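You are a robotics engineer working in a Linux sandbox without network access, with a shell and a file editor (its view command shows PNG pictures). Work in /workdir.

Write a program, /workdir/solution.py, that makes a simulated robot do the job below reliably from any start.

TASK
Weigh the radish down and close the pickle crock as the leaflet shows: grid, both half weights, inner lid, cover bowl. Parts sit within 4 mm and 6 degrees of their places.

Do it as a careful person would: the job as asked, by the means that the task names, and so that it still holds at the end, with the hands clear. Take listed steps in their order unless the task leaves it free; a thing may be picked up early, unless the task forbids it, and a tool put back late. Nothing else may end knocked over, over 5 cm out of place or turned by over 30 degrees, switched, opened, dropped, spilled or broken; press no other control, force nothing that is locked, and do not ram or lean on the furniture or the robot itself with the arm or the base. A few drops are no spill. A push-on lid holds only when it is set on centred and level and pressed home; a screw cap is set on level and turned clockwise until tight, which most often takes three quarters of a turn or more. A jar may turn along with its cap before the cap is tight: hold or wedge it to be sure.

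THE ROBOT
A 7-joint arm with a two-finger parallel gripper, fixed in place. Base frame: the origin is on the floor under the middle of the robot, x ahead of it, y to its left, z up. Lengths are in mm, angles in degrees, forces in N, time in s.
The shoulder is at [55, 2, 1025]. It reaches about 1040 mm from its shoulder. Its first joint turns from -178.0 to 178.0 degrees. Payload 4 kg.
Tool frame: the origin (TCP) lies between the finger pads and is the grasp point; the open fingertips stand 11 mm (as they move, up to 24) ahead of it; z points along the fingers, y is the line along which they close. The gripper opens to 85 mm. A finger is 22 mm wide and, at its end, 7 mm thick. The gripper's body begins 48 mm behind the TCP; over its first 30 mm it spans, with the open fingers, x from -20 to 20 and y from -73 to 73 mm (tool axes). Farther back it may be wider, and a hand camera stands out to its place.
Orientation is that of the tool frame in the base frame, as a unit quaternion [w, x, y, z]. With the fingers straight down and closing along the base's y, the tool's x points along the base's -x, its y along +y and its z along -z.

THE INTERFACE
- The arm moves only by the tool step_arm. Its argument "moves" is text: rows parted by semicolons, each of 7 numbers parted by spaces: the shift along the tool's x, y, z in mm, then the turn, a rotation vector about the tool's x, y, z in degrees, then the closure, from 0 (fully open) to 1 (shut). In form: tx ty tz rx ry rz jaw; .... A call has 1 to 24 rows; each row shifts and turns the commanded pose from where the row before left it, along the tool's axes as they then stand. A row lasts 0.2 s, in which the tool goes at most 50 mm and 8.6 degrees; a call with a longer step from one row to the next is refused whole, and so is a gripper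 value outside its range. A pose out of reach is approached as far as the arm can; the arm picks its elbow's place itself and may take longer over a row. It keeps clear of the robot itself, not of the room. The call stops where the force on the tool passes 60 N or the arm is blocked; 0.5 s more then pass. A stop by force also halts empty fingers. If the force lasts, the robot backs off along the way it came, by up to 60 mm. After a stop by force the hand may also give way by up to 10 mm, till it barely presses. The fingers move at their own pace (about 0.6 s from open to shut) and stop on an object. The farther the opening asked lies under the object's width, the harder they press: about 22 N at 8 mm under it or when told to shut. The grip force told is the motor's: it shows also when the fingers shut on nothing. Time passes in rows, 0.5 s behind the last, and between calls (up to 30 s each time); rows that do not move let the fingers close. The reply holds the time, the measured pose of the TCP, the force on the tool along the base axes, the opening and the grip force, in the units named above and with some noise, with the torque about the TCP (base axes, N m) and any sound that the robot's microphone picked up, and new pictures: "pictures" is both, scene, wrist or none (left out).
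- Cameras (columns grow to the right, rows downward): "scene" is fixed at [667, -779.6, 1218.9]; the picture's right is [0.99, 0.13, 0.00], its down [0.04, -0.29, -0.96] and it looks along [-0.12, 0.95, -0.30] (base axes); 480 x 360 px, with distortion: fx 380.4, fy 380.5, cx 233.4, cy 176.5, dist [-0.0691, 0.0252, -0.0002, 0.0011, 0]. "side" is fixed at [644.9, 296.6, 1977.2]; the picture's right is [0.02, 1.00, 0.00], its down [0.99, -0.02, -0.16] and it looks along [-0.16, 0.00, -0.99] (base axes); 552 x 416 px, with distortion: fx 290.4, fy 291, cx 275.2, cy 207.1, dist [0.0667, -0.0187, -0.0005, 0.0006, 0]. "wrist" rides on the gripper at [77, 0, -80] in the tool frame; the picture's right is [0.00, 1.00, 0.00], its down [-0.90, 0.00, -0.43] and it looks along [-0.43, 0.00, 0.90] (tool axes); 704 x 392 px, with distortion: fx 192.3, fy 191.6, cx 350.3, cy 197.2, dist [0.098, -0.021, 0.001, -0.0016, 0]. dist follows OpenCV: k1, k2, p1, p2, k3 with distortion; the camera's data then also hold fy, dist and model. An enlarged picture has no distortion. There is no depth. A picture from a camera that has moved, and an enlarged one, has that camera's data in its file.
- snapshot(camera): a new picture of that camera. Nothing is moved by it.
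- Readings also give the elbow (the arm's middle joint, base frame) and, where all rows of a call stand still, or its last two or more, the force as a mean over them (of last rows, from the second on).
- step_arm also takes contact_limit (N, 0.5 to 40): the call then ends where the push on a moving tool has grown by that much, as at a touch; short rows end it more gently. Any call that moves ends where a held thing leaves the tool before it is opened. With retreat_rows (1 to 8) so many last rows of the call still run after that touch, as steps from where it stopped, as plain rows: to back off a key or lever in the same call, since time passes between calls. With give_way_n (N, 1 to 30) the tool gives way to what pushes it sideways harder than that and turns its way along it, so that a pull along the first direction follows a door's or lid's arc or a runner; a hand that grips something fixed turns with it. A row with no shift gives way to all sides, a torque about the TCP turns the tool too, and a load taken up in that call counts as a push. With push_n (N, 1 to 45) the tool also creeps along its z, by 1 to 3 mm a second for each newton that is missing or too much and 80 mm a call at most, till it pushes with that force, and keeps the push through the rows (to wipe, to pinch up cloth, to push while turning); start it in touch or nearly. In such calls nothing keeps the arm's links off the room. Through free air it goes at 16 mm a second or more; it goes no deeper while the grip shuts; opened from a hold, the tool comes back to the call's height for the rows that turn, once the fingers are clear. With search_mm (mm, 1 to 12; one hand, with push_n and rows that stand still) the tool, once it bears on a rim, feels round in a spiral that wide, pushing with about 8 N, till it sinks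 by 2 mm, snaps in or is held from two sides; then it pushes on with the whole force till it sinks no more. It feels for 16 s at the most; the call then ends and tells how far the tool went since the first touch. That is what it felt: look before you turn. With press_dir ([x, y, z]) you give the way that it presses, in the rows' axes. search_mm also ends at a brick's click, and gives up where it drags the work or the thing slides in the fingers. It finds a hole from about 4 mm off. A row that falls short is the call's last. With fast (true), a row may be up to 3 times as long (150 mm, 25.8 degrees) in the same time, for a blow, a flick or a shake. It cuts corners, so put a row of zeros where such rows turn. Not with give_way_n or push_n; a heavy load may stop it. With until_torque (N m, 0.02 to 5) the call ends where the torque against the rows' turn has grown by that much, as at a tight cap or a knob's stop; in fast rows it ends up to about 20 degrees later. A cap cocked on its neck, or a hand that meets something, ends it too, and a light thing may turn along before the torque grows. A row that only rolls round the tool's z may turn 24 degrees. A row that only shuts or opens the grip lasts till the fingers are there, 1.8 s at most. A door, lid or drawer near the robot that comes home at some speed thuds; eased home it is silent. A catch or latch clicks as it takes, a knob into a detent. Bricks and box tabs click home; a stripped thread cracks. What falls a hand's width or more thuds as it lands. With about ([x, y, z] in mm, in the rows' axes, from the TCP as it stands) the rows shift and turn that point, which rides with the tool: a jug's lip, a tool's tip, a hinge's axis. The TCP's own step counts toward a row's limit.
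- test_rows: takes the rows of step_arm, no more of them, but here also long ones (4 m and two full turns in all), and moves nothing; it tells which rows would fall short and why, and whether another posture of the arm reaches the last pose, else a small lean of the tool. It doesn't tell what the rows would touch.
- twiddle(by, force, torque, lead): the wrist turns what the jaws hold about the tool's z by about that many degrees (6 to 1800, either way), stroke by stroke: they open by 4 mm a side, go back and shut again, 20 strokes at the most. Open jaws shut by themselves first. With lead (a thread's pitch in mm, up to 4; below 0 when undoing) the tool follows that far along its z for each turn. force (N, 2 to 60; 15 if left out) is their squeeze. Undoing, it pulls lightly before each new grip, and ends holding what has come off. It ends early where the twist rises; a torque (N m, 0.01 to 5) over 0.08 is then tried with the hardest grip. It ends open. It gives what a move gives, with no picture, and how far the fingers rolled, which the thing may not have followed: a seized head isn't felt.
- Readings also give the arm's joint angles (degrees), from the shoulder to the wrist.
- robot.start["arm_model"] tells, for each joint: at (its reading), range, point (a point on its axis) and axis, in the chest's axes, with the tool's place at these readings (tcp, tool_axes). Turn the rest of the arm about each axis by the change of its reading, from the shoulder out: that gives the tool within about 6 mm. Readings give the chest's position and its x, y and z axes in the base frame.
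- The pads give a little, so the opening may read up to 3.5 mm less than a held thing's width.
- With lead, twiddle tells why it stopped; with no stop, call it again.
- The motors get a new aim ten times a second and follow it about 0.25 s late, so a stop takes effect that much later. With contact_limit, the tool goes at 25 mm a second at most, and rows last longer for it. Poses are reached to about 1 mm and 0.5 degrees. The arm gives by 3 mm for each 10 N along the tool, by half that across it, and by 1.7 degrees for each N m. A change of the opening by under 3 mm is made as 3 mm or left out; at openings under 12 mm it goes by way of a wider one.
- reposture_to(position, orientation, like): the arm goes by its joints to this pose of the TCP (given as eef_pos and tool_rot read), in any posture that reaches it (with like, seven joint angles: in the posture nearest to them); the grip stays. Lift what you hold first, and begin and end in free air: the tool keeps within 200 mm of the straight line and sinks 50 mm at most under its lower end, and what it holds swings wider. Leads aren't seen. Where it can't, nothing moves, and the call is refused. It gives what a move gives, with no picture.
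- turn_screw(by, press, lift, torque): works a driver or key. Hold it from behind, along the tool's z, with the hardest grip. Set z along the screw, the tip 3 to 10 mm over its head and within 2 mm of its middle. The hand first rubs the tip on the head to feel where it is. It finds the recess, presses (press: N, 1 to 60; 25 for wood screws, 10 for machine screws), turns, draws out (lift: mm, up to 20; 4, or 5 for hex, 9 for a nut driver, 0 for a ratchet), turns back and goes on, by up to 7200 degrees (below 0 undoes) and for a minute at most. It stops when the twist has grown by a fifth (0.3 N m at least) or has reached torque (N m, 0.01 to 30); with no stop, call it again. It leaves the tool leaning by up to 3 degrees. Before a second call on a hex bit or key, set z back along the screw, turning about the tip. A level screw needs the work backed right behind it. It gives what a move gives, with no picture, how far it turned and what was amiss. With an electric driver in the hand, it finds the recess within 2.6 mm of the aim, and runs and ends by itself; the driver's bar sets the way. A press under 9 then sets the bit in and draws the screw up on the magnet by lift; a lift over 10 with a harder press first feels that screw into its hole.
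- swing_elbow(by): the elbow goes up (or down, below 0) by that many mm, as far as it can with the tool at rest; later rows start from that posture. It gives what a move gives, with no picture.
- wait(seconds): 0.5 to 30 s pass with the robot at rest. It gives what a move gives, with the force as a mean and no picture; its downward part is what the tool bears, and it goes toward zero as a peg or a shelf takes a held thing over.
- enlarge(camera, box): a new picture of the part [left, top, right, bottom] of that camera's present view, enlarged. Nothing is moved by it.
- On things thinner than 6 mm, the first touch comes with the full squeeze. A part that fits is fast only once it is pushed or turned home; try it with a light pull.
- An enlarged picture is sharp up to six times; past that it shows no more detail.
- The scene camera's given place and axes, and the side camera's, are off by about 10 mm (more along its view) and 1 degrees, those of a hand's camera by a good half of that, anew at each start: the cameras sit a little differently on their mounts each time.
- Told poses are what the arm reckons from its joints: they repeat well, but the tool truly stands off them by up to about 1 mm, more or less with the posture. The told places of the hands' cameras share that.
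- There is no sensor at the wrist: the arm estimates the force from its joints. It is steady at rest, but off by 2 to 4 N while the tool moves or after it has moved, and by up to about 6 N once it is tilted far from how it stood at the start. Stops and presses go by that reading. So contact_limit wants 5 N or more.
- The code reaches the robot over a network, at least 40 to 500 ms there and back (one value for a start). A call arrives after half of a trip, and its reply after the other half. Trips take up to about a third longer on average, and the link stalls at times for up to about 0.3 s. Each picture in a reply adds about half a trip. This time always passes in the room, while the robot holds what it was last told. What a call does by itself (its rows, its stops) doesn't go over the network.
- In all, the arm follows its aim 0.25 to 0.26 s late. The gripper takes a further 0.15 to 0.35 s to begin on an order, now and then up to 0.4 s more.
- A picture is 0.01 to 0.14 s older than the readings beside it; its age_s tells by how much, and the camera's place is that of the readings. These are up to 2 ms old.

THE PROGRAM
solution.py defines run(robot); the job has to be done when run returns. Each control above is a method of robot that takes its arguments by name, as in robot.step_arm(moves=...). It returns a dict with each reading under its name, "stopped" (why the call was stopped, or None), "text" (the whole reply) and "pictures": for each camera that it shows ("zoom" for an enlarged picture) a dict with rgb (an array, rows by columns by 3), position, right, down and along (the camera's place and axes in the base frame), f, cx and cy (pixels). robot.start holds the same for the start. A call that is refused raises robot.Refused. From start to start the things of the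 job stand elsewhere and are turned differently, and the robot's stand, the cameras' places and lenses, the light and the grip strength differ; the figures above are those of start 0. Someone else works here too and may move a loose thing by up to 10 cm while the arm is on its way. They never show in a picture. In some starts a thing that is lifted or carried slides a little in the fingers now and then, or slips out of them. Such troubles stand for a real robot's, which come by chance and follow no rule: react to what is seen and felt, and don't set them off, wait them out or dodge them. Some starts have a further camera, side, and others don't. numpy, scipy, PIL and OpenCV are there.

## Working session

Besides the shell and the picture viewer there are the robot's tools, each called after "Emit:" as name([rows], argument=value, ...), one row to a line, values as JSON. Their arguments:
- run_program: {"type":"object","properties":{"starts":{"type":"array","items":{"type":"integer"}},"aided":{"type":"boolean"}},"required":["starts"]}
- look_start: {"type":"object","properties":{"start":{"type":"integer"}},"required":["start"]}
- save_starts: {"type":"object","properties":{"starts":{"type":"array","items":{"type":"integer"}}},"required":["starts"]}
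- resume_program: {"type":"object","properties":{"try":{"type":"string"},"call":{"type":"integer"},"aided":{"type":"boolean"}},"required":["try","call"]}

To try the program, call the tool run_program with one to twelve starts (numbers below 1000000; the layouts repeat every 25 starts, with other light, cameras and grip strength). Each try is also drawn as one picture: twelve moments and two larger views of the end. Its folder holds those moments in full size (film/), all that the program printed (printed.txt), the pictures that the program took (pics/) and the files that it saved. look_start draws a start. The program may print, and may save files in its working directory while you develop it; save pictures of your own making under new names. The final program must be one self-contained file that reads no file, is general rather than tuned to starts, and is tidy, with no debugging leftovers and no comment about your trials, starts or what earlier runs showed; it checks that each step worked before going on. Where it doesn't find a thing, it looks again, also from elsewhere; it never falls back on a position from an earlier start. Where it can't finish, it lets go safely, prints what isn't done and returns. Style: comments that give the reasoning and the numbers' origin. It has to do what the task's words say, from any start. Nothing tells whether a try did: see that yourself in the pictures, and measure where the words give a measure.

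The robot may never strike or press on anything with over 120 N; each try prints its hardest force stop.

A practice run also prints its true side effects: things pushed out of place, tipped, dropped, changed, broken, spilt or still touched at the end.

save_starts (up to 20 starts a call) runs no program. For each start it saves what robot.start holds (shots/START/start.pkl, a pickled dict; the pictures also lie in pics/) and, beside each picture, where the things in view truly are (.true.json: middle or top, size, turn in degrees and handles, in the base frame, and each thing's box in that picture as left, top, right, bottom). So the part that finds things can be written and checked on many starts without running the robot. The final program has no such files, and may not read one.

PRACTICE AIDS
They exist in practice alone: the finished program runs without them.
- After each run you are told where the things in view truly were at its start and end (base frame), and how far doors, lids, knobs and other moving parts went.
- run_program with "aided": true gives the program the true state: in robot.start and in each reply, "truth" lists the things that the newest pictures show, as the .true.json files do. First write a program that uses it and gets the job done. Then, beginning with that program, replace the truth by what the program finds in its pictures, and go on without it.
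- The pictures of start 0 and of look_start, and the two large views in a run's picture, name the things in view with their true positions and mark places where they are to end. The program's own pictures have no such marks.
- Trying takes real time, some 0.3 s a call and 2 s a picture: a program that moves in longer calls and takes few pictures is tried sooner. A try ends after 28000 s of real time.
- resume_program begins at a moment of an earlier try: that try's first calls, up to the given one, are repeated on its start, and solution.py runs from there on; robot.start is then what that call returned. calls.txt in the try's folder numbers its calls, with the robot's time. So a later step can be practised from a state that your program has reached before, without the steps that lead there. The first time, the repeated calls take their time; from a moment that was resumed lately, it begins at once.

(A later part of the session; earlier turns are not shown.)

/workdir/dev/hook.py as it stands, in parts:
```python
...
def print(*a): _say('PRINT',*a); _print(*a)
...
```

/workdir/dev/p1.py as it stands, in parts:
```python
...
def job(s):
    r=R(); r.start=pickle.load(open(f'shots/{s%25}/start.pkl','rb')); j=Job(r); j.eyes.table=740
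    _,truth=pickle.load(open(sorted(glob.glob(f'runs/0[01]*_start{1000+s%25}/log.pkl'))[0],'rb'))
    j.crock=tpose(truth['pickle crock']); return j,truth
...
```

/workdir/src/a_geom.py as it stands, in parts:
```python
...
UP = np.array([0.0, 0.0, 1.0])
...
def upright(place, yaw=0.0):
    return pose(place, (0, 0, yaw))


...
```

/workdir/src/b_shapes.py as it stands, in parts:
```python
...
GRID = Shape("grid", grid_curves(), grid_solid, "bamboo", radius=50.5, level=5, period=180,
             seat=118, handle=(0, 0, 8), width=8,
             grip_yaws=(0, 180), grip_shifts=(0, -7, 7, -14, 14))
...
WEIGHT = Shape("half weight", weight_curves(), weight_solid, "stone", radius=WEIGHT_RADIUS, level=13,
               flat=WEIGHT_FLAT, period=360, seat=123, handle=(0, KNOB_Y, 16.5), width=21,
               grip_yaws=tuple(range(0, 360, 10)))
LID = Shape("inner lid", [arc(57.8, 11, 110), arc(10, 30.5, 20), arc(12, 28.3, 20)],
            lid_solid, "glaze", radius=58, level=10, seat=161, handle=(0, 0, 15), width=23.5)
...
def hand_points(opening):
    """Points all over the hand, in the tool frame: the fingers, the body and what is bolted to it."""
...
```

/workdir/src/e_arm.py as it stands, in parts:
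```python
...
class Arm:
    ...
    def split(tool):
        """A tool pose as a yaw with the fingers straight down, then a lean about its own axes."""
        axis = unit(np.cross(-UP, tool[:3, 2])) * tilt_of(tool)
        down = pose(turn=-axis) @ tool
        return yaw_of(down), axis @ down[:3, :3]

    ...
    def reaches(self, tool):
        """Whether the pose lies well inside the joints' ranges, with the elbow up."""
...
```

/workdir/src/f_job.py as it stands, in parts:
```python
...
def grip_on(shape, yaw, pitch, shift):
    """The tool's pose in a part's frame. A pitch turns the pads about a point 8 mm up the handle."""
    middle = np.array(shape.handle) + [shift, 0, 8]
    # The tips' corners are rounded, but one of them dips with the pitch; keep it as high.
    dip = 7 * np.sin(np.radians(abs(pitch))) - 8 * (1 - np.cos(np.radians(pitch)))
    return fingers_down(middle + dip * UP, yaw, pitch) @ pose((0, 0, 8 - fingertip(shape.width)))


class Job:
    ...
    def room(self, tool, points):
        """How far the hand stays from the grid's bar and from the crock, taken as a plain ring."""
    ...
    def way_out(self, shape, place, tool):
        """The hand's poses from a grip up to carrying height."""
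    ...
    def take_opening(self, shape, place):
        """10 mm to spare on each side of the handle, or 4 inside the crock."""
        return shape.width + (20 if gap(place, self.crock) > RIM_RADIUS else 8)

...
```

```bash
cd /workdir; python3 dev/st.py '028*' '029*'; for s in 4008 4009; do echo == $s; grep -n -B9 -A14 'stopped . mm' runs/029_start$s/dev.txt | cut -c1-260; done
```

```text
028_start4000 T grid: it is no longer where it was.
029_start4001 slide0 grid -15mm -0d | T half weight: it is no longer where it was. | slide0 weight 0mm -6d | slide1 lid 3mm 0d
029_start4002 T half weight: it is no longer where it was.
029_start4003 slide0 weight 0mm 3d | SLIP weight dz91 dxy1 w0 | slide0 weight 1mm 5d
029_start4004 slide0 grid -3mm -0d | slide0 weight -1mm -5d | slide0 lid -4mm 0d
029_start4005 T grid: it is no longer where it was.
029_start4006 T half weight: it is no longer where it was.
029_start4007 T half weight: it is no longer where it was.
029_start4008 slide0 grid -3mm 0d | The grid stopped 8 mm over its seat. | slide2 grid -7mm -0d | T half weight: it is no longer where it was. | SLIP weight dz98 dxy0 w0 | slide0 weight 1mm -6d
029_start4009 slide1 grid -6mm 0d | The grid stopped 4 mm over its seat. | slide2 grid -4mm 0d | SLIP weight dz97 dxy0 w0 | T half weight: it is no longer where it was. | slide0 weight 1mm 8d | slide0 weight 4mm -1d | slide0 bowl -6mm -0d
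029_start4010 
029_start4011 SLIP grid dz60 dxy0 w0 | slide0 weight 3mm 1d | slide0 lid 3mm 0d
029_start4012 T half weight: it is no longer where it was.
13 {'take': 78, 'slide': 18, 'slip': 4}
== 4008
21-   t 54.9 7 to [ 480.3 -149.6  975.1] got [481.0, -149.8, 974.9] F [-0.5, 0.0, -0.8] w 8.0 J [-25  23  -8  92   3  66 -73]  
22-  fit5 grid [ 480.9 -151.   939.7] yaw 89.9 tilt 0.3 share 0.89 204 moved [ 1.1  0.  -3.1] [ 0.  -0.   0.1] 0.2s 
23-  fit6 crock [ 479.8 -149.9  740. ] yaw 90.0 tilt 0.0 share 0.94 189 moved [0.1 0.5 0. ] [0. 0. 0.] 0.1s 
24-   t 56.8 1 to [ 479.7 -148.5  957.2] got [480.4, -149.0, 957.1] F [1.7, 0.8, -1.4] w 8.0 J [-25  24  -7  94   3  63 -73]  
25-  fit7 grid [ 479.9 -149.9  922.3] yaw 90.0 tilt 0.2 share 0.89 204 moved [0.  0.  0.1] [0. 0. 0.] 0.2s 
26-  fit8 crock [ 479.8 -149.7  740. ] yaw 90.0 tilt 0.0 share 1.00 180 moved [ 0.2 -0.   0. ] [0. 0. 0.] 0.1s 
27-   t 58.7 1 to [ 479.8 -148.3  957. ] got [479.3, -148.5, 957.2] F [1.6, 0.5, -1.3] w 8.0 J [-25  24  -7  94   3  63 -73]  
28-   t 61.9 8 to [ 479.8 -148.3  901. ] got [480.1, -148.5, 901.8] F [0.3, -1.0, -1.6] w 8.0 J [-24  28  -6  99   4  53 -74] 8 
29-   t 63.6 8 to [ 479.8 -148.3  885. ] got [480.0, -148.1, 900.9] F [0.6, -1.3, -2.3] w 8.0 J [-23  28  -6 100   4  53 -75] 6 stopped in row 4: the force on the tool changed by as much as was asked; the commanded pose now lies on the row's line, as far along
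30:PRINT The grid stopped 8 mm over its seat.
31-   t 65.0 2 to [ 480.  -148.1  978. ] got [480.1, -149.1, 978.8] F [1.9, -2.0, -4.2] w 8.0 J [-24  22  -6  92   2  66 -73]  
32-   t 66.1 1 to [ 479.8 -148.3  978. ] got [480.0, -149.0, 978.3] F [1.9, -2.2, -4.0] w 8.0 J [-24  22  -6  92   2  66 -73]  
33-  fit9 grid [ 479.8 -150.1  936.4] yaw 89.7 tilt 0.2 share 0.92 212 moved [ 0.   0.  -6.9] [ 0.  -0.  -0.1] 0.1s 
34-  fit10 crock [ 480.  -149.8  740. ] yaw 90.0 tilt 0.0 share 0.98 193 moved [-0.1 -0.2  0. ] [0. 0. 0.] 0.1s 
35-   t 67.9 1 to [ 479.9 -148.3  963.9] got [480.0, -149.1, 963.2] F [2.3, -2.0, -1.5] w 8.0 J [-24  23  -6  93   2  64 -72]  
36-  fit11 grid [ 480.  -150.1  921.6] yaw 90.3 tilt 0.2 share 0.87 212 moved [0. 0. 0.] [0. 0. 0.] 0.1s 
37-  fit12 crock [ 480.2 -149.7  740. ] yaw 90.0 tilt 0.0 share 1.00 185 moved [ 0.  -0.2  0. ] [0. 0. 0.] 0.1s 
38-   t 69.7 1 to [ 480.1 -148.3  963.9] got [480.1, -149.1, 963.7] F [2.4, -2.0, -1.7] w 8.0 J [-24  23  -6  93   2  64 -72]  
39-   t 73.0 8 to [ 480.1 -148.3  907.9] got [480.2, -148.3, 907.6] F [1.3, -0.1, -1.0] w 8.0 J [-23  27  -5  99   3  54 -73] 8 
40-   t 75.1 8 to [ 480.1 -148.3  891.9] got [480.6, -148.3, 900.6] F [2.9, -1.6, -0.6] w 8.0 J [-23  28  -5  99   3  53 -73] 6 stopped in row 6: the force on the tool changed by as much as was asked; the commanded pose now lies on the row's line, as far along
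41-   t 76.7 2 to [ 480.6 -148.3  900.6] got [480.2, -149.1, 901.0] F [2.8, -0.7, -0.5] w 15.6 J [-23  28  -5  99   3  53 -73]  
42-   t 79.2 8 to [ 480.5 -148.5 1040. ] got [478.9, -148.6, 1040.4] F [1.7, -2.4, -2.8] w 15.6 J [-22  19  -4  84   2  76 -72]  
43-   t 82.2 11 to [ 434.9 -133.6 1040. ] got [435.1, -134.1, 1039.9] F [1.6, 1.0, -1.5] w 15.6 J [-34  14 -18  92   4  74  -4]  
44-  fit13 crock [ 480.5 -149.8  740. ] yaw 90.0 tilt 0.0 share 1.00 240 moved [-0.1 -0.3  0. ] [0. 0. 0.] 0.1s 
== 4009
21-   t 56.3 18 to [515.5 304.5 975.3] got [515.6, 303.7, 974.8] F [-0.3, 0.4, 0.2] w 8.1 J [ 50  37  30  71 -18  76 -65]  
22-  fit5 grid [515.3 303.3 943.1] yaw -44.9 tilt 0.3 share 0.89 203 moved [0.5 0.  0.2] [-0.   0.   0.1] 0.2s 
23-  fit6 crock [515.6 304.1 739.9] yaw 135.0 tilt 0.0 share 0.88 199 moved [-0.3  0.3  0. ] [0. 0. 0.] 0.1s 
24-   t 58.2 1 to [515.2 304.4 954.1] got [514.9, 303.9, 953.7] F [0.9, 0.1, -0.2] w 8.1 J [ 50  38  30  74 -19  73 -65]  
25-  fit7 grid [515.1 303.2 915.6] yaw -44.8 tilt 0.3 share 0.91 210 moved [ 0.   0.  -6.2] [0. 0. 0.] 0.1s 
26-  fit8 crock [516.  303.9 739.9] yaw 135.0 tilt 0.0 share 1.00 187 moved [-0.4 -0.1  0. ] [0. 0. 0.] 0.1s 
27-   t 59.9 1 to [515.6 304.2 960.3] got [516.0, 303.8, 960.0] F [0.6, -0.5, -1.2] w 8.1 J [ 49  38  30  72 -19  75 -65]  
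28-   t 63.1 8 to [515.6 304.2 904.3] got [515.1, 304.1, 903.4] F [-1.1, 0.1, 0.2] w 8.1 J [ 50  41  30  78 -21  66 -63] 8 
29-   t 65.1 8 to [515.6 304.2 888.3] got [515.4, 304.3, 900.3] F [-0.1, -0.7, -0.2] w 8.1 J [ 50  41  30  78 -21  66 -63] 6 stopped in row 6: the force on the tool changed by as much as was asked; the commanded pose now lies on the row's line, as far along as
30:PRINT The grid stopped 4 mm over its seat.
31-   t 67.1 2 to [515.4 304.3 981.3] got [515.5, 304.6, 980.3] F [0.7, -2.3, -0.6] w 8.1 J [ 50  37  30  70 -18  78 -65]  
32-   t 68.1 1 to [515.6 304.2 981.3] got [515.5, 304.5, 980.4] F [0.7, -2.3, -0.4] w 8.1 J [ 50  37  30  70 -18  78 -65]  
33-  fit9 grid [515.3 304.5 938.4] yaw -44.9 tilt 0.2 share 0.89 215 moved [-0.1  0.  -3.8] [ 0. -0.  0.] 0.1s 
34-  fit10 crock [515.9 304.1 739.9] yaw 135.0 tilt 0.0 share 0.91 202 moved [ 0.2 -0.1  0. ] [0. 0. 0.] 0.1s 
35-   t 70.0 1 to [515.5 304.4 964.1] got [515.6, 304.4, 963.7] F [0.3, -1.9, -1.4] w 8.1 J [ 50  38  30  72 -19  75 -65]  
36-  fit11 grid [515.3 304.4 922. ] yaw -45.0 tilt 0.2 share 0.92 215 moved [-0.  0.  0.] [-0.  -0.  -0.1] 0.1s 
37-  fit12 crock [515.9 304.2 739.9] yaw 135.0 tilt 0.0 share 1.00 194 moved [-0.  -0.1  0. ] [0. 0. 0.] 0.1s 
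38-   t 71.8 1 to [515.6 304.5 964.1] got [515.6, 304.4, 963.9] F [0.4, -1.9, -1.5] w 8.1 J [ 50  38  30  72 -19  75 -65]  
39-   t 76.0 8 to [515.6 304.5 908.1] got [515.2, 305.0, 908.8] F [1.1, -1.1, -0.4] w 8.1 J [ 49  40  29  78 -20  67 -64] 8 
40-   t 78.1 8 to [515.6 304.5 892.1] got [515.5, 305.1, 900.2] F [0.4, 0.5, 2.1] w 8.1 J [ 49  41  28  78 -20  66 -63] 6 stopped in row 7: the force on the tool changed by as much as was asked; the commanded pose now lies on the row's line, as far along as th
41-   t 79.8 2 to [515.5 305.1 900.2] got [515.6, 305.1, 900.2] F [0.6, 0.4, 1.7] w 15.6 J [ 49  41  28  78 -20  66 -63]  
42-   t 83.0 8 to [ 515.5  305.1 1039.9] got [515.2, 305.9, 1039.4] F [0.2, -1.6, 0.9] w 15.6 J [ 48  35  30  62 -17  87 -67]  
43-   t 86.3 12 to [ 476.   277.5 1039.9] got [476.3, 278.2, 1039.4] F [-0.1, -1.5, 0.0] w 15.6 J [42 27 13 73 -6 81  5]  
44-  fit13 crock [515.6 304.7 739.9] yaw 135.0 tilt 0.0 share 1.00 240 moved [ 0.6 -0.2  0. ] [0. 0. 0.] 0.1s 
```

Emit:
run_program(starts=[4013,4014,4015,4016,4017,4018,4019,4020,4021,4022,4023,4024])

```text
start 4013: the program ran to its end; ended at 292 s after 141 calls; force stops 0; side effects: none; picture: runs/030_start4013/film.png
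truly, at the start (base frame, mm): bamboo grid middle [280.0, 586.0, 754.0], turned -59.0 degrees; half weight middle [145.0, 429.0, 756.0], turned 128.0 degrees; half weight middle [150.0, 658.0, 756.0], turned -45.0 degrees; inner lid middle [605.0, 326.0, 755.0], turned 161.0 degrees; cover bowl middle [561.0, 69.0, 784.0], turned -50.0 degrees; pickle crock middle [410.0, 410.0, 824.0], turned -45.0 degrees
truly, at the end (base frame, mm): bamboo grid middle [412.0, 411.0, 872.0], turned -45.0 degrees; half weight middle [433.0, 431.0, 879.0], turned -46.0 degrees; half weight middle [393.0, 392.0, 879.0], turned 134.0 degrees; inner lid middle [412.0, 410.0, 916.0], turned 174.0 degrees; cover bowl middle [412.0, 412.0, 916.0], turned 11.0 degrees; pickle crock middle [412.0, 411.0, 824.0], turned -46.0 degrees
The radish is weighed down and the crock is closed.

start 4014: the program ran to its end; ended at 242 s after 129 calls; force stops 0; side effects: none; picture: runs/030_start4014/film.png
truly, at the start (base frame, mm): bamboo grid middle [366.0, -56.0, 754.0], turned -6.0 degrees; half weight middle [552.0, 226.0, 756.0], turned -96.0 degrees; half weight middle [470.0, 305.0, 756.0], turned -105.0 degrees; inner lid middle [369.0, -214.0, 755.0], turned -9.0 degrees; cover bowl middle [464.0, -398.0, 784.0], turned 19.0 degrees; pickle crock middle [530.0, 0.0, 824.0], turned -90.0 degrees
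truly, at the end (base frame, mm): bamboo grid middle [529.0, 0.0, 872.0], turned 89.0 degrees; half weight middle [558.0, -1.0, 879.0], turned -91.0 degrees; half weight middle [503.0, 0.0, 879.0], turned 89.0 degrees; inner lid middle [531.0, 1.0, 916.0], turned 20.0 degrees; cover bowl middle [531.0, -1.0, 916.0], turned 49.0 degrees; pickle crock middle [530.0, 0.0, 824.0], turned -90.0 degrees
The radish is weighed down and the crock is closed.

start 4015: the program ran to its end; ended at 258 s after 138 calls; force stops 0; side effects: none; picture: runs/030_start4015/film.png
truly, at the start (base frame, mm): bamboo grid middle [338.0, 390.0, 754.0], turned 81.0 degrees; half weight middle [278.0, 541.0, 756.0], turned -106.0 degrees; half weight middle [178.0, 597.0, 756.0], turned 68.0 degrees; inner lid middle [434.0, 110.0, 755.0], turned 9.0 degrees; cover bowl middle [611.0, 7.0, 784.0], turned -114.0 degrees
truly, at the end (base frame, mm): bamboo grid middle [516.0, 305.0, 872.0], turned -46.0 degrees; half weight middle [497.0, 286.0, 879.0], turned 134.0 degrees; half weight middle [537.0, 325.0, 879.0], turned -46.0 degrees; inner lid middle [516.0, 304.0, 916.0], turned 26.0 degrees; cover bowl middle [516.0, 305.0, 916.0], turned -72.0 degrees; pickle crock middle [516.0, 304.0, 824.0], turned -45.0 degrees
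Trouble with the half weight: the fingers read 0 mm, so they do not hold its handle.
The radish is weighed down and the crock is closed.

start 4016: the program ran to its end; ended at 264 s after 136 calls; force stops 0; side effects: none; picture: runs/030_start4016/film.png
truly, at the start (base frame, mm): bamboo grid middle [331.0, 619.0, 754.0], turned -134.0 degrees; half weight middle [177.0, 572.0, 756.0], turned 88.0 degrees; half weight middle [45.0, 738.0, 756.0], turned 148.0 degrees; inner lid middle [640.0, 372.0, 755.0], turned 25.0 degrees; cover bowl middle [682.0, 173.0, 784.0], turned -139.0 degrees
truly, at the end (base frame, mm): bamboo grid middle [446.0, 446.0, 872.0], turned -45.0 degrees; half weight middle [425.0, 425.0, 879.0], turned 135.0 degrees; half weight middle [465.0, 466.0, 879.0], turned -45.0 degrees; inner lid middle [446.0, 446.0, 916.0], turned 40.0 degrees; cover bowl middle [446.0, 446.0, 916.0], turned -126.0 degrees; pickle crock middle [445.0, 446.0, 824.0], turned -45.0 degrees
Trouble with the grid: it is no longer where it was.
The radish is weighed down and the crock is closed.

start 4017: the program ran to its end; ended at 247 s after 123 calls; force stops 0; side effects: none; picture: runs/030_start4017/film.png
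truly, at the start (base frame, mm): bamboo grid middle [247.0, 287.0, 754.0], turned -35.0 degrees; half weight middle [310.0, 478.0, 756.0], turned 2.0 degrees; half weight middle [97.0, 587.0, 756.0], turned -133.0 degrees; inner lid middle [654.0, 215.0, 755.0], turned -47.0 degrees; cover bowl middle [741.0, -27.0, 784.0], turned 89.0 degrees
truly, at the end (base frame, mm): bamboo grid middle [481.0, 340.0, 872.0], turned 135.0 degrees; half weight middle [502.0, 360.0, 879.0], turned -46.0 degrees; half weight middle [460.0, 319.0, 879.0], turned 135.0 degrees; inner lid middle [480.0, 340.0, 916.0], turned -32.0 degrees; cover bowl middle [481.0, 339.0, 916.0], turned 134.0 degrees; pickle crock middle [481.0, 340.0, 824.0], turned -45.0 degrees
The radish is weighed down and the crock is closed.

start 4018: the program ran to its end; ended at 268 s after 122 calls; force stops 0; side effects: none; picture: runs/030_start4018/film.png
truly, at the start (base frame, mm): bamboo grid middle [236.0, 628.0, 754.0], turned 177.0 degrees; half weight middle [245.0, 384.0, 756.0], turned -113.0 degrees; half weight middle [46.0, 673.0, 756.0], turned -74.0 degrees; inner lid middle [573.0, 311.0, 755.0], turned -8.0 degrees; cover bowl middle [643.0, 86.0, 784.0], turned -96.0 degrees
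truly, at the end (base frame, mm): bamboo grid middle [411.0, 482.0, 872.0], turned -45.0 degrees; half weight middle [431.0, 502.0, 879.0], turned -45.0 degrees; half weight middle [390.0, 462.0, 879.0], turned 135.0 degrees; inner lid middle [410.0, 481.0, 916.0], turned 7.0 degrees; cover bowl middle [410.0, 481.0, 916.0], turned -51.0 degrees; pickle crock middle [410.0, 481.0, 824.0], turned -45.0 degrees
The radish is weighed down and the crock is closed.

start 4019: the program ran to its end; ended at 216 s after 122 calls; force stops 0; side effects: none; picture: runs/030_start4019/film.png
truly, at the start (base frame, mm): bamboo grid middle [217.0, 340.0, 754.0], turned -109.0 degrees; half weight middle [322.0, 428.0, 756.0], turned 1.0 degrees; half weight middle [152.0, 639.0, 756.0], turned -40.0 degrees; inner lid middle [563.0, 53.0, 755.0], turned -162.0 degrees; cover bowl middle [771.0, 115.0, 784.0], turned 138.0 degrees; pickle crock middle [481.0, 340.0, 824.0], turned -45.0 degrees
truly, at the end (base frame, mm): bamboo grid middle [480.0, 339.0, 872.0], turned 135.0 degrees; half weight middle [460.0, 319.0, 879.0], turned 135.0 degrees; half weight middle [500.0, 359.0, 879.0], turned -46.0 degrees; inner lid middle [480.0, 340.0, 916.0], turned -117.0 degrees; cover bowl middle [481.0, 340.0, 916.0], turned -177.0 degrees; pickle crock middle [481.0, 340.0, 824.0], turned -45.0 degrees
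The radish is weighed down and the crock is closed.

start 4020: the program ran to its end; ended at 228 s after 122 calls; force stops 0; side effects: none; picture: runs/030_start4020/film.png
truly, at the start (base frame, mm): bamboo grid middle [334.0, 211.0, 754.0], turned -161.0 degrees; half weight middle [396.0, 401.0, 756.0], turned 14.0 degrees; half weight middle [145.0, 441.0, 756.0], turned 138.0 degrees; inner lid middle [591.0, 94.0, 755.0], turned -72.0 degrees; cover bowl middle [797.0, -88.0, 784.0], turned -113.0 degrees
truly, at the end (base frame, mm): bamboo grid middle [517.0, 305.0, 872.0], turned 135.0 degrees; half weight middle [537.0, 325.0, 879.0], turned -45.0 degrees; half weight middle [497.0, 285.0, 879.0], turned 135.0 degrees; inner lid middle [516.0, 305.0, 916.0], turned -27.0 degrees; cover bowl middle [516.0, 305.0, 916.0], turned -68.0 degrees; pickle crock middle [516.0, 304.0, 824.0], turned -45.0 degrees
The radish is weighed down and the crock is closed.

start 4021: the program ran to its end; ended at 265 s after 122 calls; force stops 0; side effects: none; picture: runs/030_start4021/film.png
truly, at the start (base frame, mm): bamboo grid middle [356.0, 44.0, 754.0], turned -36.0 degrees; half weight middle [503.0, 194.0, 756.0], turned -22.0 degrees; half weight middle [367.0, 224.0, 756.0], turned -118.0 degrees; inner lid middle [630.0, -327.0, 755.0], turned 12.0 degrees; cover bowl middle [434.0, -554.0, 784.0], turned 32.0 degrees; leaflet middle [746.0, 185.0, 873.0], turned -108.0 degrees
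truly, at the end (base frame, mm): bamboo grid middle [480.0, -150.0, 872.0], turned -91.0 degrees; half weight middle [510.0, -151.0, 879.0], turned -91.0 degrees; half weight middle [451.0, -150.0, 879.0], turned 89.0 degrees; inner lid middle [480.0, -150.0, 916.0], turned 11.0 degrees; cover bowl middle [481.0, -151.0, 916.0], turned 61.0 degrees; pickle crock middle [480.0, -150.0, 824.0], turned -90.0 degrees
The radish is weighed down and the crock is closed.

start 4022: the program ran to its end; ended at 238 s after 123 calls; force stops 0; side effects: none; picture: runs/030_start4022/film.png
truly, at the start (base frame, mm): bamboo grid middle [124.0, 439.0, 754.0], turned -70.0 degrees; half weight middle [211.0, 548.0, 756.0], turned -157.0 degrees; half weight middle [23.0, 744.0, 756.0], turned -146.0 degrees; inner lid middle [456.0, 239.0, 755.0], turned -43.0 degrees; cover bowl middle [584.0, 28.0, 784.0], turned 119.0 degrees
truly, at the end (base frame, mm): bamboo grid middle [375.0, 445.0, 872.0], turned -46.0 degrees; half weight middle [354.0, 425.0, 879.0], turned 134.0 degrees; half weight middle [395.0, 465.0, 879.0], turned -46.0 degrees; inner lid middle [375.0, 445.0, 916.0], turned -28.0 degrees; cover bowl middle [375.0, 446.0, 916.0], turned 164.0 degrees; pickle crock middle [375.0, 445.0, 824.0], turned -45.0 degrees
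The radish is weighed down and the crock is closed.

start 4023: the program ran to its end; ended at 213 s after 122 calls; force stops 0; side effects: none; picture: runs/030_start4023/film.png
truly, at the start (base frame, mm): bamboo grid middle [398.0, 64.0, 754.0], turned 26.0 degrees; half weight middle [416.0, 278.0, 756.0], turned 150.0 degrees; half weight middle [438.0, 490.0, 756.0], turned 155.0 degrees; inner lid middle [400.0, -169.0, 755.0], turned -79.0 degrees; cover bowl middle [438.0, -389.0, 784.0], turned -70.0 degrees; pickle crock middle [580.0, 0.0, 824.0], turned -90.0 degrees
truly, at the end (base frame, mm): bamboo grid middle [580.0, 0.0, 872.0], turned 89.0 degrees; half weight middle [551.0, 0.0, 879.0], turned 89.0 degrees; half weight middle [609.0, -1.0, 879.0], turned -91.0 degrees; inner lid middle [580.0, -1.0, 916.0], turned -49.0 degrees; cover bowl middle [580.0, 0.0, 916.0], turned -10.0 degrees; pickle crock middle [580.0, 0.0, 824.0], turned -90.0 degrees
The radish is weighed down and the crock is closed.

start 4024: the program ran to its end; ended at 203 s after 146 calls; force stops 0; side effects: none; picture: runs/030_start4024/film.png
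truly, at the start (base frame, mm): bamboo grid middle [318.0, 432.0, 754.0], turned -142.0 degrees; half weight middle [243.0, 628.0, 756.0], turned 11.0 degrees; half weight middle [129.0, 493.0, 756.0], turned -30.0 degrees; inner lid middle [695.0, 312.0, 755.0], turned -40.0 degrees; cover bowl middle [753.0, 20.0, 784.0], turned 173.0 degrees
truly, at the end (base frame, mm): bamboo grid middle [517.0, 375.0, 872.0], turned 135.0 degrees; half weight middle [496.0, 355.0, 879.0], turned 135.0 degrees; half weight middle [537.0, 395.0, 879.0], turned -45.0 degrees; inner lid middle [668.0, 399.0, 755.0], turned -43.0 degrees; cover bowl middle [753.0, 20.0, 784.0], turned 173.0 degrees; pickle crock middle [516.0, 375.0, 824.0], turned -45.0 degrees
Trouble with the inner lid: it is no longer where it was.
Trouble with the inner lid: the arm finds no way to grip it there.
Trouble with the inner lid: the arm finds no way to grip it there.
Trouble with the inner lid: the arm finds no way to grip it there.
Trouble with the inner lid: the arm finds no way to grip it there.
Trouble with the inner lid: the arm finds no way to grip it there.
Trouble with the inner lid: the arm finds no way to grip it there.
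Trouble with the inner lid: the arm finds no way to grip it there.
Not done, as the inner lid could not be seated. Not in place: inner lid, cover bowl.
```

Emit:
run_program(starts=[51725,61726,71727,81728,91729,101730,111731,121732,131733,141734,151735,161736])

```text
start 51725: the program ran to its end; ended at 277 s after 122 calls; force stops 0; side effects: none; picture: runs/031_start51725/film.png
truly, at the start (base frame, mm): bamboo grid middle [271.0, 277.0, 754.0], turned 91.0 degrees; half weight middle [383.0, 413.0, 756.0], turned 43.0 degrees; half weight middle [103.0, 477.0, 756.0], turned -79.0 degrees; inner lid middle [705.0, 168.0, 755.0], turned -124.0 degrees; cover bowl middle [836.0, 20.0, 784.0], turned 167.0 degrees; pickle crock middle [516.0, 304.0, 824.0], turned -45.0 degrees
truly, at the end (base frame, mm): bamboo grid middle [517.0, 304.0, 872.0], turned -45.0 degrees; half weight middle [537.0, 324.0, 879.0], turned -45.0 degrees; half weight middle [496.0, 284.0, 879.0], turned 134.0 degrees; inner lid middle [517.0, 304.0, 916.0], turned -79.0 degrees; cover bowl middle [517.0, 304.0, 916.0], turned -149.0 degrees; pickle crock middle [516.0, 304.0, 824.0], turned -45.0 degrees
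The radish is weighed down and the crock is closed.

start 61726: the program ran to its end; ended at 263 s after 142 calls; force stops 0; side effects: none; picture: runs/031_start61726/film.png
truly, at the start (base frame, mm): bamboo grid middle [365.0, 351.0, 754.0], turned -65.0 degrees; half weight middle [503.0, 287.0, 756.0], turned 9.0 degrees; half weight middle [376.0, 496.0, 756.0], turned -11.0 degrees; inner lid middle [339.0, -71.0, 755.0], turned -35.0 degrees; cover bowl middle [492.0, -407.0, 784.0], turned -19.0 degrees; pickle crock middle [530.0, 0.0, 824.0], turned -90.0 degrees
truly, at the end (base frame, mm): bamboo grid middle [531.0, 1.0, 872.0], turned 90.0 degrees; half weight middle [502.0, 0.0, 879.0], turned 90.0 degrees; half weight middle [559.0, -1.0, 879.0], turned -90.0 degrees; inner lid middle [530.0, 0.0, 916.0], turned -7.0 degrees; cover bowl middle [531.0, 0.0, 916.0], turned 11.0 degrees; pickle crock middle [530.0, 0.0, 824.0], turned -90.0 degrees
Trouble with the inner lid: the fingers read 0 mm, so they do not hold its handle.
The radish is weighed down and the crock is closed.

start 71727: the program ran to its end; ended at 255 s after 139 calls; force stops 0; side effects: none; picture: runs/031_start71727/film.png
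truly, at the start (base frame, mm): bamboo grid middle [249.0, 444.0, 754.0], turned -25.0 degrees; half weight middle [250.0, 631.0, 756.0], turned 24.0 degrees; half weight middle [123.0, 590.0, 756.0], turned 98.0 degrees; inner lid middle [320.0, 207.0, 755.0], turned -171.0 degrees; cover bowl middle [601.0, 76.0, 784.0], turned 97.0 degrees
truly, at the end (base frame, mm): bamboo grid middle [446.0, 375.0, 872.0], turned 135.0 degrees; half weight middle [426.0, 356.0, 879.0], turned 135.0 degrees; half weight middle [466.0, 394.0, 879.0], turned -45.0 degrees; inner lid middle [446.0, 375.0, 916.0], turned -156.0 degrees; cover bowl middle [445.0, 375.0, 916.0], turned 142.0 degrees; pickle crock middle [445.0, 375.0, 824.0], turned -45.0 degrees
Trouble with the half weight: it is no longer where it was.
The radish is weighed down and the crock is closed.

start 81728: the program ran to its end; ended at 438 s after 198 calls; force stops 0; side effects: none; picture: runs/031_start81728/film.png
truly, at the start (base frame, mm): bamboo grid middle [161.0, 485.0, 754.0], turned 114.0 degrees; half weight middle [321.0, 539.0, 756.0], turned -110.0 degrees; half weight middle [19.0, 611.0, 756.0], turned 115.0 degrees; inner lid middle [323.0, 305.0, 755.0], turned 163.0 degrees; cover bowl middle [547.0, 247.0, 784.0], turned 103.0 degrees; pickle crock middle [445.0, 446.0, 824.0], turned -45.0 degrees
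truly, at the end (base frame, mm): bamboo grid middle [445.0, 445.0, 872.0], turned 135.0 degrees; half weight middle [424.0, 425.0, 879.0], turned 134.0 degrees; half weight middle [466.0, 466.0, 879.0], turned -45.0 degrees; inner lid middle [445.0, 446.0, 916.0], turned 121.0 degrees; cover bowl middle [445.0, 446.0, 916.0], turned 118.0 degrees; pickle crock middle [445.0, 446.0, 824.0], turned -45.0 degrees
Trouble with the half weight: the fingers read 0 mm, so they do not hold its handle.
Trouble with the half weight: the fingers read 0 mm, so they do not hold its handle.
The half weight stopped 23 mm over its seat.
Trouble with the inner lid: the fingers read 0 mm, so they do not hold its handle.
The radish is weighed down and the crock is closed.

start 91729: the program ran to its end; ended at 255 s after 135 calls; force stops 0; side effects: none; picture: runs/031_start91729/film.png
truly, at the start (base frame, mm): bamboo grid middle [505.0, 185.0, 754.0], turned -77.0 degrees; half weight middle [498.0, 335.0, 756.0], turned 62.0 degrees; half weight middle [381.0, 481.0, 756.0], turned 49.0 degrees; inner lid middle [410.0, -280.0, 755.0], turned 60.0 degrees; cover bowl middle [576.0, -326.0, 784.0], turned 93.0 degrees; pickle crock middle [580.0, 0.0, 824.0], turned -90.0 degrees
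truly, at the end (base frame, mm): bamboo grid middle [581.0, 0.0, 872.0], turned 90.0 degrees; half weight middle [552.0, 0.0, 879.0], turned 90.0 degrees; half weight middle [610.0, 0.0, 879.0], turned -90.0 degrees; inner lid middle [580.0, 0.0, 916.0], turned 91.0 degrees; cover bowl middle [580.0, -1.0, 916.0], turned 123.0 degrees; pickle crock middle [580.0, 0.0, 824.0], turned -90.0 degrees
Trouble with the grid: it is no longer where it was.
The radish is weighed down and the crock is closed.

start 101730: the program ran to its end; ended at 215 s after 125 calls; force stops 0; side effects: none; picture: runs/031_start101730/film.png
truly, at the start (base frame, mm): bamboo grid middle [517.0, 216.0, 754.0], turned -71.0 degrees; half weight middle [347.0, 34.0, 756.0], turned -164.0 degrees; half weight middle [413.0, 437.0, 756.0], turned -148.0 degrees; inner lid middle [344.0, -111.0, 755.0], turned 143.0 degrees; cover bowl middle [452.0, -319.0, 784.0], turned -125.0 degrees; pickle crock middle [530.0, 0.0, 824.0], turned -90.0 degrees
truly, at the end (base frame, mm): bamboo grid middle [530.0, 0.0, 872.0], turned -90.0 degrees; half weight middle [558.0, 0.0, 879.0], turned -90.0 degrees; half weight middle [501.0, 0.0, 879.0], turned 90.0 degrees; inner lid middle [530.0, 0.0, 916.0], turned 173.0 degrees; cover bowl middle [531.0, 0.0, 916.0], turned -95.0 degrees; pickle crock middle [530.0, 0.0, 824.0], turned -90.0 degrees
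The radish is weighed down and the crock is closed.

start 111731: the program ran to its end; ended at 243 s after 123 calls; force stops 0; side effects: none; picture: runs/031_start111731/film.png
truly, at the start (base frame, mm): bamboo grid middle [446.0, 55.0, 754.0], turned 96.0 degrees; half weight middle [544.0, 196.0, 756.0], turned -78.0 degrees; half weight middle [492.0, 319.0, 756.0], turned 135.0 degrees; inner lid middle [546.0, -351.0, 755.0], turned -80.0 degrees; cover bowl middle [543.0, -583.0, 784.0], turned 68.0 degrees; pickle crock middle [480.0, -150.0, 824.0], turned -90.0 degrees
truly, at the end (base frame, mm): bamboo grid middle [481.0, -150.0, 872.0], turned -90.0 degrees; half weight middle [510.0, -150.0, 879.0], turned -90.0 degrees; half weight middle [451.0, -149.0, 879.0], turned 90.0 degrees; inner lid middle [480.0, -150.0, 916.0], turned -80.0 degrees; cover bowl middle [480.0, -150.0, 916.0], turned 98.0 degrees; pickle crock middle [480.0, -150.0, 824.0], turned -90.0 degrees
The radish is weighed down and the crock is closed.

start 121732: the program ran to its end; ended at 212 s after 123 calls; force stops 0; side effects: none; picture: runs/031_start121732/film.png
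truly, at the start (base frame, mm): bamboo grid middle [437.0, -25.0, 754.0], turned -173.0 degrees; half weight middle [661.0, 146.0, 756.0], turned 171.0 degrees; half weight middle [462.0, 246.0, 756.0], turned 113.0 degrees; inner lid middle [562.0, -223.0, 755.0], turned -178.0 degrees; cover bowl middle [492.0, -427.0, 784.0], turned 176.0 degrees
truly, at the end (base frame, mm): bamboo grid middle [632.0, 0.0, 872.0], turned -89.0 degrees; half weight middle [604.0, 0.0, 879.0], turned 93.0 degrees; half weight middle [660.0, 0.0, 879.0], turned -89.0 degrees; inner lid middle [631.0, 0.0, 916.0], turned -148.0 degrees; cover bowl middle [630.0, 0.0, 916.0], turned -154.0 degrees; pickle crock middle [630.0, 0.0, 824.0], turned -90.0 degrees
The radish is weighed down and the crock is closed.

start 131733: the program ran to its end; ended at 223 s after 123 calls; force stops 0; side effects: none; picture: runs/031_start131733/film.png
truly, at the start (base frame, mm): bamboo grid middle [293.0, -110.0, 754.0], turned -102.0 degrees; half weight middle [411.0, 145.0, 756.0], turned 150.0 degrees; half weight middle [363.0, 278.0, 756.0], turned 47.0 degrees; inner lid middle [392.0, -355.0, 755.0], turned 58.0 degrees; cover bowl middle [444.0, -530.0, 784.0], turned -97.0 degrees; pickle crock middle [480.0, -150.0, 824.0], turned -90.0 degrees
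truly, at the end (base frame, mm): bamboo grid middle [480.0, -151.0, 872.0], turned -91.0 degrees; half weight middle [509.0, -150.0, 879.0], turned -91.0 degrees; half weight middle [453.0, -149.0, 879.0], turned 89.0 degrees; inner lid middle [480.0, -150.0, 916.0], turned 87.0 degrees; cover bowl middle [480.0, -150.0, 916.0], turned -68.0 degrees; pickle crock middle [480.0, -150.0, 824.0], turned -90.0 degrees
The radish is weighed down and the crock is closed.

start 141734: the program ran to its end; ended at 269 s after 122 calls; force stops 0; side effects: none; picture: runs/031_start141734/film.png
truly, at the start (base frame, mm): bamboo grid middle [247.0, 359.0, 754.0], turned 79.0 degrees; half weight middle [327.0, 503.0, 756.0], turned 128.0 degrees; half weight middle [56.0, 508.0, 756.0], turned -48.0 degrees; inner lid middle [517.0, 38.0, 755.0], turned 10.0 degrees; cover bowl middle [693.0, 136.0, 784.0], turned 66.0 degrees; pickle crock middle [516.0, 304.0, 824.0], turned -45.0 degrees
truly, at the end (base frame, mm): bamboo grid middle [516.0, 305.0, 872.0], turned -46.0 degrees; half weight middle [537.0, 324.0, 879.0], turned -46.0 degrees; half weight middle [495.0, 285.0, 879.0], turned 134.0 degrees; inner lid middle [516.0, 305.0, 916.0], turned 55.0 degrees; cover bowl middle [517.0, 305.0, 916.0], turned 111.0 degrees; pickle crock middle [516.0, 304.0, 824.0], turned -45.0 degrees
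The radish is weighed down and the crock is closed.

start 151735: the program ran to its end; ended at 242 s after 140 calls; force stops 0; side effects: none; picture: runs/031_start151735/film.png
truly, at the start (base frame, mm): bamboo grid middle [271.0, 291.0, 754.0], turned 83.0 degrees; half weight middle [171.0, 549.0, 756.0], turned -12.0 degrees; half weight middle [136.0, 722.0, 756.0], turned 57.0 degrees; inner lid middle [386.0, 111.0, 755.0], turned -21.0 degrees; cover bowl middle [602.0, 11.0, 784.0], turned 122.0 degrees
truly, at the end (base frame, mm): bamboo grid middle [409.0, 411.0, 872.0], turned 135.0 degrees; half weight middle [431.0, 431.0, 879.0], turned -45.0 degrees; half weight middle [389.0, 390.0, 879.0], turned 134.0 degrees; inner lid middle [410.0, 411.0, 916.0], turned -6.0 degrees; cover bowl middle [410.0, 411.0, 916.0], turned 166.0 degrees; pickle crock middle [410.0, 410.0, 824.0], turned -45.0 degrees
Trouble with the cover bowl: the fingers read 0 mm, so they do not hold its handle.
The radish is weighed down and the crock is closed.

start 161736: the program ran to its end; ended at 263 s after 134 calls; force stops 0; side effects: none; picture: runs/031_start161736/film.png
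truly, at the start (base frame, mm): bamboo grid middle [217.0, 399.0, 754.0], turned 73.0 degrees; half weight middle [355.0, 517.0, 756.0], turned -90.0 degrees; half weight middle [121.0, 492.0, 756.0], turned 22.0 degrees; inner lid middle [363.0, 135.0, 755.0], turned -22.0 degrees; cover bowl middle [721.0, -10.0, 784.0], turned 132.0 degrees
truly, at the end (base frame, mm): bamboo grid middle [446.0, 376.0, 872.0], turned -45.0 degrees; half weight middle [425.0, 355.0, 879.0], turned 134.0 degrees; half weight middle [466.0, 395.0, 879.0], turned -46.0 degrees; inner lid middle [446.0, 375.0, 916.0], turned -11.0 degrees; cover bowl middle [446.0, 375.0, 916.0], turned 180.0 degrees; pickle crock middle [445.0, 375.0, 824.0], turned -45.0 degrees
Trouble with the grid: it is no longer where it was.
The radish is weighed down and the crock is closed.
```

View /workdir/runs/030_start4024/film/11_203s.png

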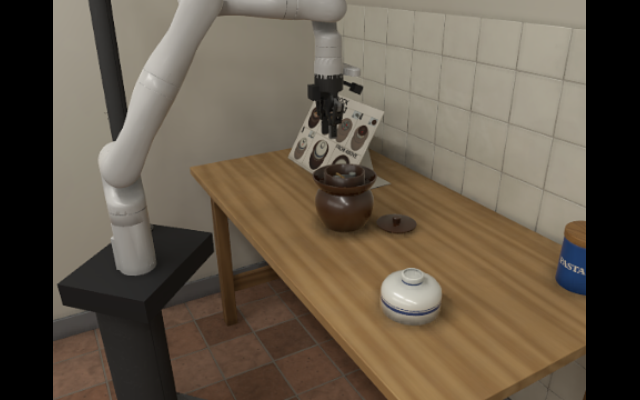

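```bash
cd /workdir; ls runs/030_start4024/film | tail -2; grep -E 'plan|inspect|PRINT' runs/030_start4024/dev.txt | sed -n 8,16p | cut -c1-200; echo; grep -E 'plan|crock \[|PRINT|stopped' runs/030_start4013/dev.txt | cut -c1-150; cat dev/p2.py
```

```text
10_185s.png
11_203s.png
inspect ('inner lid', array([696., 311., 740.]), '[695.1 311.9 739.7] yaw 0.0 tilt 0.0')
plan ('inner lid', 'grip yaw 30 pitch 3', 'seat', '[516.4 375.3 900.7] yaw 15.0 tilt 0.0')
PRINT Trouble with the inner lid: it is no longer where it was.
inspect ('inner lid', array([649., 290., 740.]), '[668.  399.5 739.7] yaw 0.0 tilt 0.0')
plan ('inner lid', None)
plan ('inner lid', 'grip yaw 60 pitch 0', 'seat', '[516.3 375.2 900.7] yaw -15.0 tilt 0.0')
plan ('inner lid', 'grip yaw 0 pitch 0', 'seat', '[516.3 375.2 900.7] yaw 45.0 tilt 0.0')
plan ('inner lid', 'grip yaw -30 pitch 0', 'seat', '[516.3 375.2 900.7] yaw 75.0 tilt 0.0')
plan ('inner lid', 'grip yaw -90 pitch 0', 'seat', '[516.3 375.2 900.7] yaw 135.0 tilt 0.0')

  fit2 crock [410.2 411.7 740.7] yaw 0.0 tilt 0.0 share 1.00 240 moved [ 0.2 -0.   0.9] [0. 0. 0.] 0.4s 
plan ('grid', 'grip yaw 0 pitch 0', 'seat', '[410.2 411.7 858.7] yaw 135.0 tilt 0.0')
  fit6 crock [409.8 411.1 740.7] yaw 135.0 tilt 0.0 share 0.89 194 moved [-0.2  0.7  0. ] [0. 0. 0.] 0.1s 
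  fit8 crock [409.8 411.1 740.7] yaw 135.0 tilt 0.0 share 0.99 182 moved [0.1 0.  0. ] [0. 0. 0.] 0.1s 
   t 64.2 8 to [410.3 410.6 882.6] got [410.6, 411.1, 891.0] F [0.9, -0.9, 0.4] w 7.9 J [ 40  40 -16  79  12  62  77] 6 stopped in row 7: the force on
  fit9 crock [410.4 411.7 740.7] yaw 135.0 tilt 0.0 share 1.00 240 moved [-0.  -0.9  0. ] [0. 0. 0.] 0.1s 
plan ('half weight', 'grip yaw -90 pitch 0', 'seat', '[410.5 411.8 863.7] yaw 135.0 tilt 0.0')
  fit14 crock [410.3 411.7 740.7] yaw 135.0 tilt 0.0 share 1.00 165 moved [0.1 0.1 0. ] [0. 0. 0.] 0.1s 
  fit16 crock [410.6 411.7 740.7] yaw 135.0 tilt 0.0 share 0.99 206 moved [-0.2 -0.2  0. ] [0. 0. 0.] 0.2s 
   t 118.3 8 to [392.5 393.6 895.4] got [392.8, 394.4, 904.4] F [-2.0, -1.1, 1.7] w 20.8 J [52 35  4 85 -3 60 -2] 6 stopped in row 6: the force on the
  fit17 crock [410.3 411.7 740.7] yaw 135.0 tilt 0.0 share 1.00 240 moved [0.2 0.2 0. ] [0. 0. 0.] 0.1s 
plan ('half weight', 'grip yaw 90 pitch 0', 'seat', '[411.9 413.3 863.7] yaw -45.0 tilt 0.0')
  fit25 crock [410.3 411.6 740.7] yaw 135.0 tilt 0.0 share 0.98 186 moved [-0.1  0.   0. ] [0. 0. 0.] 0.1s 
  fit27 crock [410.6 411.5 740.7] yaw 135.0 tilt 0.0 share 1.00 182 moved [-0.2 -0.1  0. ] [0. 0. 0.] 0.1s 
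   t 169.1 8 to [427.8 428.8 896. ] got [427.6, 428.6, 904.9] F [1.0, -1.0, 2.3] w 20.8 J [54 41  8 73 -6 66  0] 6 stopped in row 6: the force on the 
  fit28 crock [410.2 411.4 740.7] yaw 135.0 tilt 0.0 share 1.00 240 moved [0.2 0.3 0. ] [0. 0. 0.] 0.1s 
plan ('inner lid', 'grip yaw 30 pitch 0', 'seat', '[410.2 411.4 901.7] yaw 15.0 tilt 0.0')
  fit35 crock [410.2 411.6 740.7] yaw 135.0 tilt 0.0 share 1.00 138 moved [ 0.1 -0.1  0. ] [0. 0. 0.] 0.1s 
  fit37 crock [410.3 411.6 740.7] yaw 135.0 tilt 0.0 share 1.00 165 moved [-0.1 -0.1  0. ] [0. 0. 0.] 0.2s 
   t 208.9 8 to [410.6 411.9 932.7] got [410.4, 412.2, 941.1] F [-0.1, -1.2, 0.9] w 23.8 J [54 36  8 75 -6 69  0] 6 stopped in row 6: the force on the
  fit38 crock [410.2 411.4 740.7] yaw 135.0 tilt 0.0 share 1.00 240 moved [-0.1  0.2  0. ] [0. 0. 0.] 0.1s 
plan ('cover bowl', 'grip yaw 0 pitch 0', 'seat', '[410.2 411.4 872.7] yaw 45.0 tilt 0.0')
  fit44 crock [410.2 411.5 740.7] yaw 135.0 tilt 0.0 share 1.00 104 moved [ 0.  -0.1  0. ] [0. 0. 0.] 0.2s 
  fit46 crock [410.4 411.7 740.7] yaw 135.0 tilt 0.0 share 1.00 110 moved [ 0.  -0.2  0. ] [0. 0. 0.] 0.1s 
   t 253.3 8 to [410.6 411.9 960.4] got [409.8, 412.1, 968.3] F [-0.2, 0.6, -1.5] w 47.9 J [55 35 10 73 -6 73  0] 6 stopped in row 7: the force on the
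  fit47 crock [412.2 412.1 740.7] yaw 135.0 tilt 0.0 share 1.00 240 moved [-1.  -1.6  0. ] [0. 0. 0.] 0.2s 
plan ('cover bowl', 'grip yaw -90 pitch 0', 'seat', '[412.2 412.1 872.7] yaw 135.0 tilt 0.0')
  fit52 crock [412.1 412.5 740.7] yaw 135.0 tilt 0.0 share 1.00 104 moved [ 0.4 -0.2  0. ] [0. 0. 0.] 0.1s 
  fit54 crock [412.3 412.4 740.7] yaw 135.0 tilt 0.0 share 1.00 110 moved [-0.2 -0.1  0. ] [0. 0. 0.] 0.2s 
   t 283.2 8 to [412.6 412.8 960.2] got [413.1, 412.7, 968.3] F [0.7, -0.2, -0.7] w 47.9 J [54 35  9 72 -5 73  0] 6 stopped in row 7: the force on the
  fit55 crock [412.3 412.4 740.7] yaw 135.0 tilt 0.0 share 1.00 240 moved [-0.  0.  0.] [0. 0. 0.] 0.2s 
PRINT The radish is weighed down and the crock is closed.
exec(open('/workdir/dev/p1.py').read().split("if __name__")[0])
rng=np.random.default_rng(int(sys.argv[1])); C=collections.Counter(); t0=time.time(); rs=collections.defaultdict(list)
for s in range(25):
    j,truth=job(s)
    for t in truth.values():
        if t['name'] not in SH: continue
        sh=SH[t['name']]; rs[sh.name].append(norm((tpose(t)[:3,3]-j.arm.shoulder)[:2]))
        for k in range(4):
            P=shifted(tpose(t),rng.uniform(50,100)*heading(rng.uniform(0,360)))@pose(turn=(0,0,rng.uniform(-15,15)))
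            if gap(P,j.crock)<92+sh.radius: continue
            side=rng.choice([0,180]) if sh is WEIGHT else None
            j.placed=[] if sh is GRID else [(GRID,upright(118*UP))]+([(WEIGHT,upright(123*UP,side))] if side is not None else [])
            C[sh.name]+=1
            try: j.plan(sh,P)
            except Trouble:
                C[sh.name+' none']+=1; h=apply(P,[sh.handle])[0]
                print(s,sh.name,'r %.0f'%norm((h-j.arm.shoulder)[:2]),'yaw to radial %.0f'%wrap(yaw_of(P)-j.arm.azimuth(h)),'from crock %.0f'%gap(P,j.crock))
print(dict(C),time.time()-t0,{k:(round(min(v)),round(max(v))) for k,v in rs.items()})
```

```bash
cd /workdir; cat dev/p1.py | head -40; cat > dev/p3.py <<'E'
exec(open('/workdir/dev/p1.py').read().split("if __name__")[0])
j,truth=job(24); j.placed=[(GRID,upright(118*UP)),(WEIGHT,upright(123*UP)),(WEIGHT,upright(123*UP,180))]
P=upright((668,399.5,739.7)); arm=j.arm; print(arm.upper_arm,arm.forearm,arm.hand,arm.shoulder,j.crock[:3,3])
pts=hand_points(j.take_opening(LID,P))
for yaw in range(-60,151,15):
    print('%4d'%yaw,' '.join('%4.0f%s'%(j.room(P@grip_on(LID,yaw,p,0),pts),'r' if arm.reaches(P@grip_on(LID,yaw,p,0)) else ' ')+('w' if all(map(arm.reaches,j.way_out(LID,P,P@grip_on(LID,yaw,p,0)))) else ' ') for p in range(0,61,6)))
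E
python3 dev/p3.py
```

```text
import sys,pickle,glob,time,collections; sys.path.insert(0,'/workdir')
exec(''.join(open(f).read() for f in sorted(glob.glob('/workdir/src/*.py'))))
SH={'bamboo grid':GRID,'half weight':WEIGHT,'inner lid':LID,'cover bowl':BOWL}
def tpose(t):
    m=upright([*t['centre'][:2],740],t['yaw'])
    return m@pose((0,-27.5,0)) if t['name']=='half weight' else m
class R: pass
def job(s):
    r=R(); r.start=pickle.load(open(f'shots/{s%25}/start.pkl','rb')); j=Job(r); j.eyes.table=740
    _,truth=pickle.load(open(sorted(glob.glob(f'runs/0[01]*_start{1000+s%25}/log.pkl'))[0],'rb'))
    j.crock=tpose(truth['pickle crock']); return j,truth
def plan(j,sh,P,side=None):
    j.placed=[(GRID,upright(118*UP))]+([(WEIGHT,upright(123*UP,side))] if side is not None else [])
    try:
        g,seat=j.plan(sh,P); y,l=Arm.split(g); return y,l[1],j.room(P@g,hand_points(sh.width+20)),j.arm.roll(P@g),j.arm.roll(seat@g)
    except Trouble: return None
if __name__=='__main__':
  t0=time.time()
  for s in range(25):
    j,truth=job(s); out=f'{s:2d}'
    for t in sorted(truth.values(),key=lambda t:t['name']):
        if t['name'] in SH:
            sh=SH[t['name']]
            for side in ((0,180) if sh is WEIGHT else (None,)):
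                r=plan(j,sh,tpose(t),side); out+=' |'+sh.name[0]+(' NONE' if r is None else '%4.0f%3.0f r%2.0f'%(r[0],r[1],min(99,r[2])))
    print(out)
  print(time.time()-t0)
420.7435085654917 314.39853689226993 309.50027463638867 [ 6.0000e+01 -1.0000e-01  1.0247e+03] [516. 375. 740.]
 -60  -16    -19    -19    -19    -19    -19    -19    -19    -19    -19    -19  
 -45   -7    -15    -19r   -19r   -19r   -19r   -19r   -19r   -19r   -19    -19  
 -30    8     -2r   -12r   -19rw  -19rw  -19rw  -19rw  -19rw  -19rw  -19rw  -19rw
 -15    1    -11r   -19rw  -19rw  -19rw  -19rw  -19rw  -19rw  -19rw  -19rw  -19rw
   0    1    -13r   -19rw  -19rw  -19rw  -19rw  -19rw  -19rw  -19rw  -19rw  -19rw
  15    2    -12r   -19rw  -19rw  -19rw  -19rw  -19rw  -19rw  -19rw  -19rw  -19rw
  30    1    -12rw  -19rw  -19rw  -19rw  -19rw  -19rw  -19rw  -19rw  -19rw  -19rw
  45    6     -4rw  -13rw  -19rw  -19rw  -19rw  -19rw  -19rw  -19rw  -19rw  -19rw
  60   -3    -13r   -19rw  -19rw  -19rw  -19rw  -19rw  -19rw  -19rw  -19rw  -19rw
  75  -14    -19r   -18rw  -19rw  -19rw  -19rw  -19rw  -19rw  -19rw  -19rw  -19rw
  90  -16    -16r   -16rw  -16rw  -16rw  -16rw  -15rw  -13rw  -10rw   -7rw   -4rw
 105  -15    -15    -13r   -11r    -7rw   -3rw    2rw    7rw   11rw   14rw   17rw
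 120  -16    -11     -5      1      8     15     19     23     26     28     29  
 135   -7      2     10     17     21     28     30     31     31     31     32  
 150  -12     -9     -3      5     14     25     34     35     35     35     36  
```

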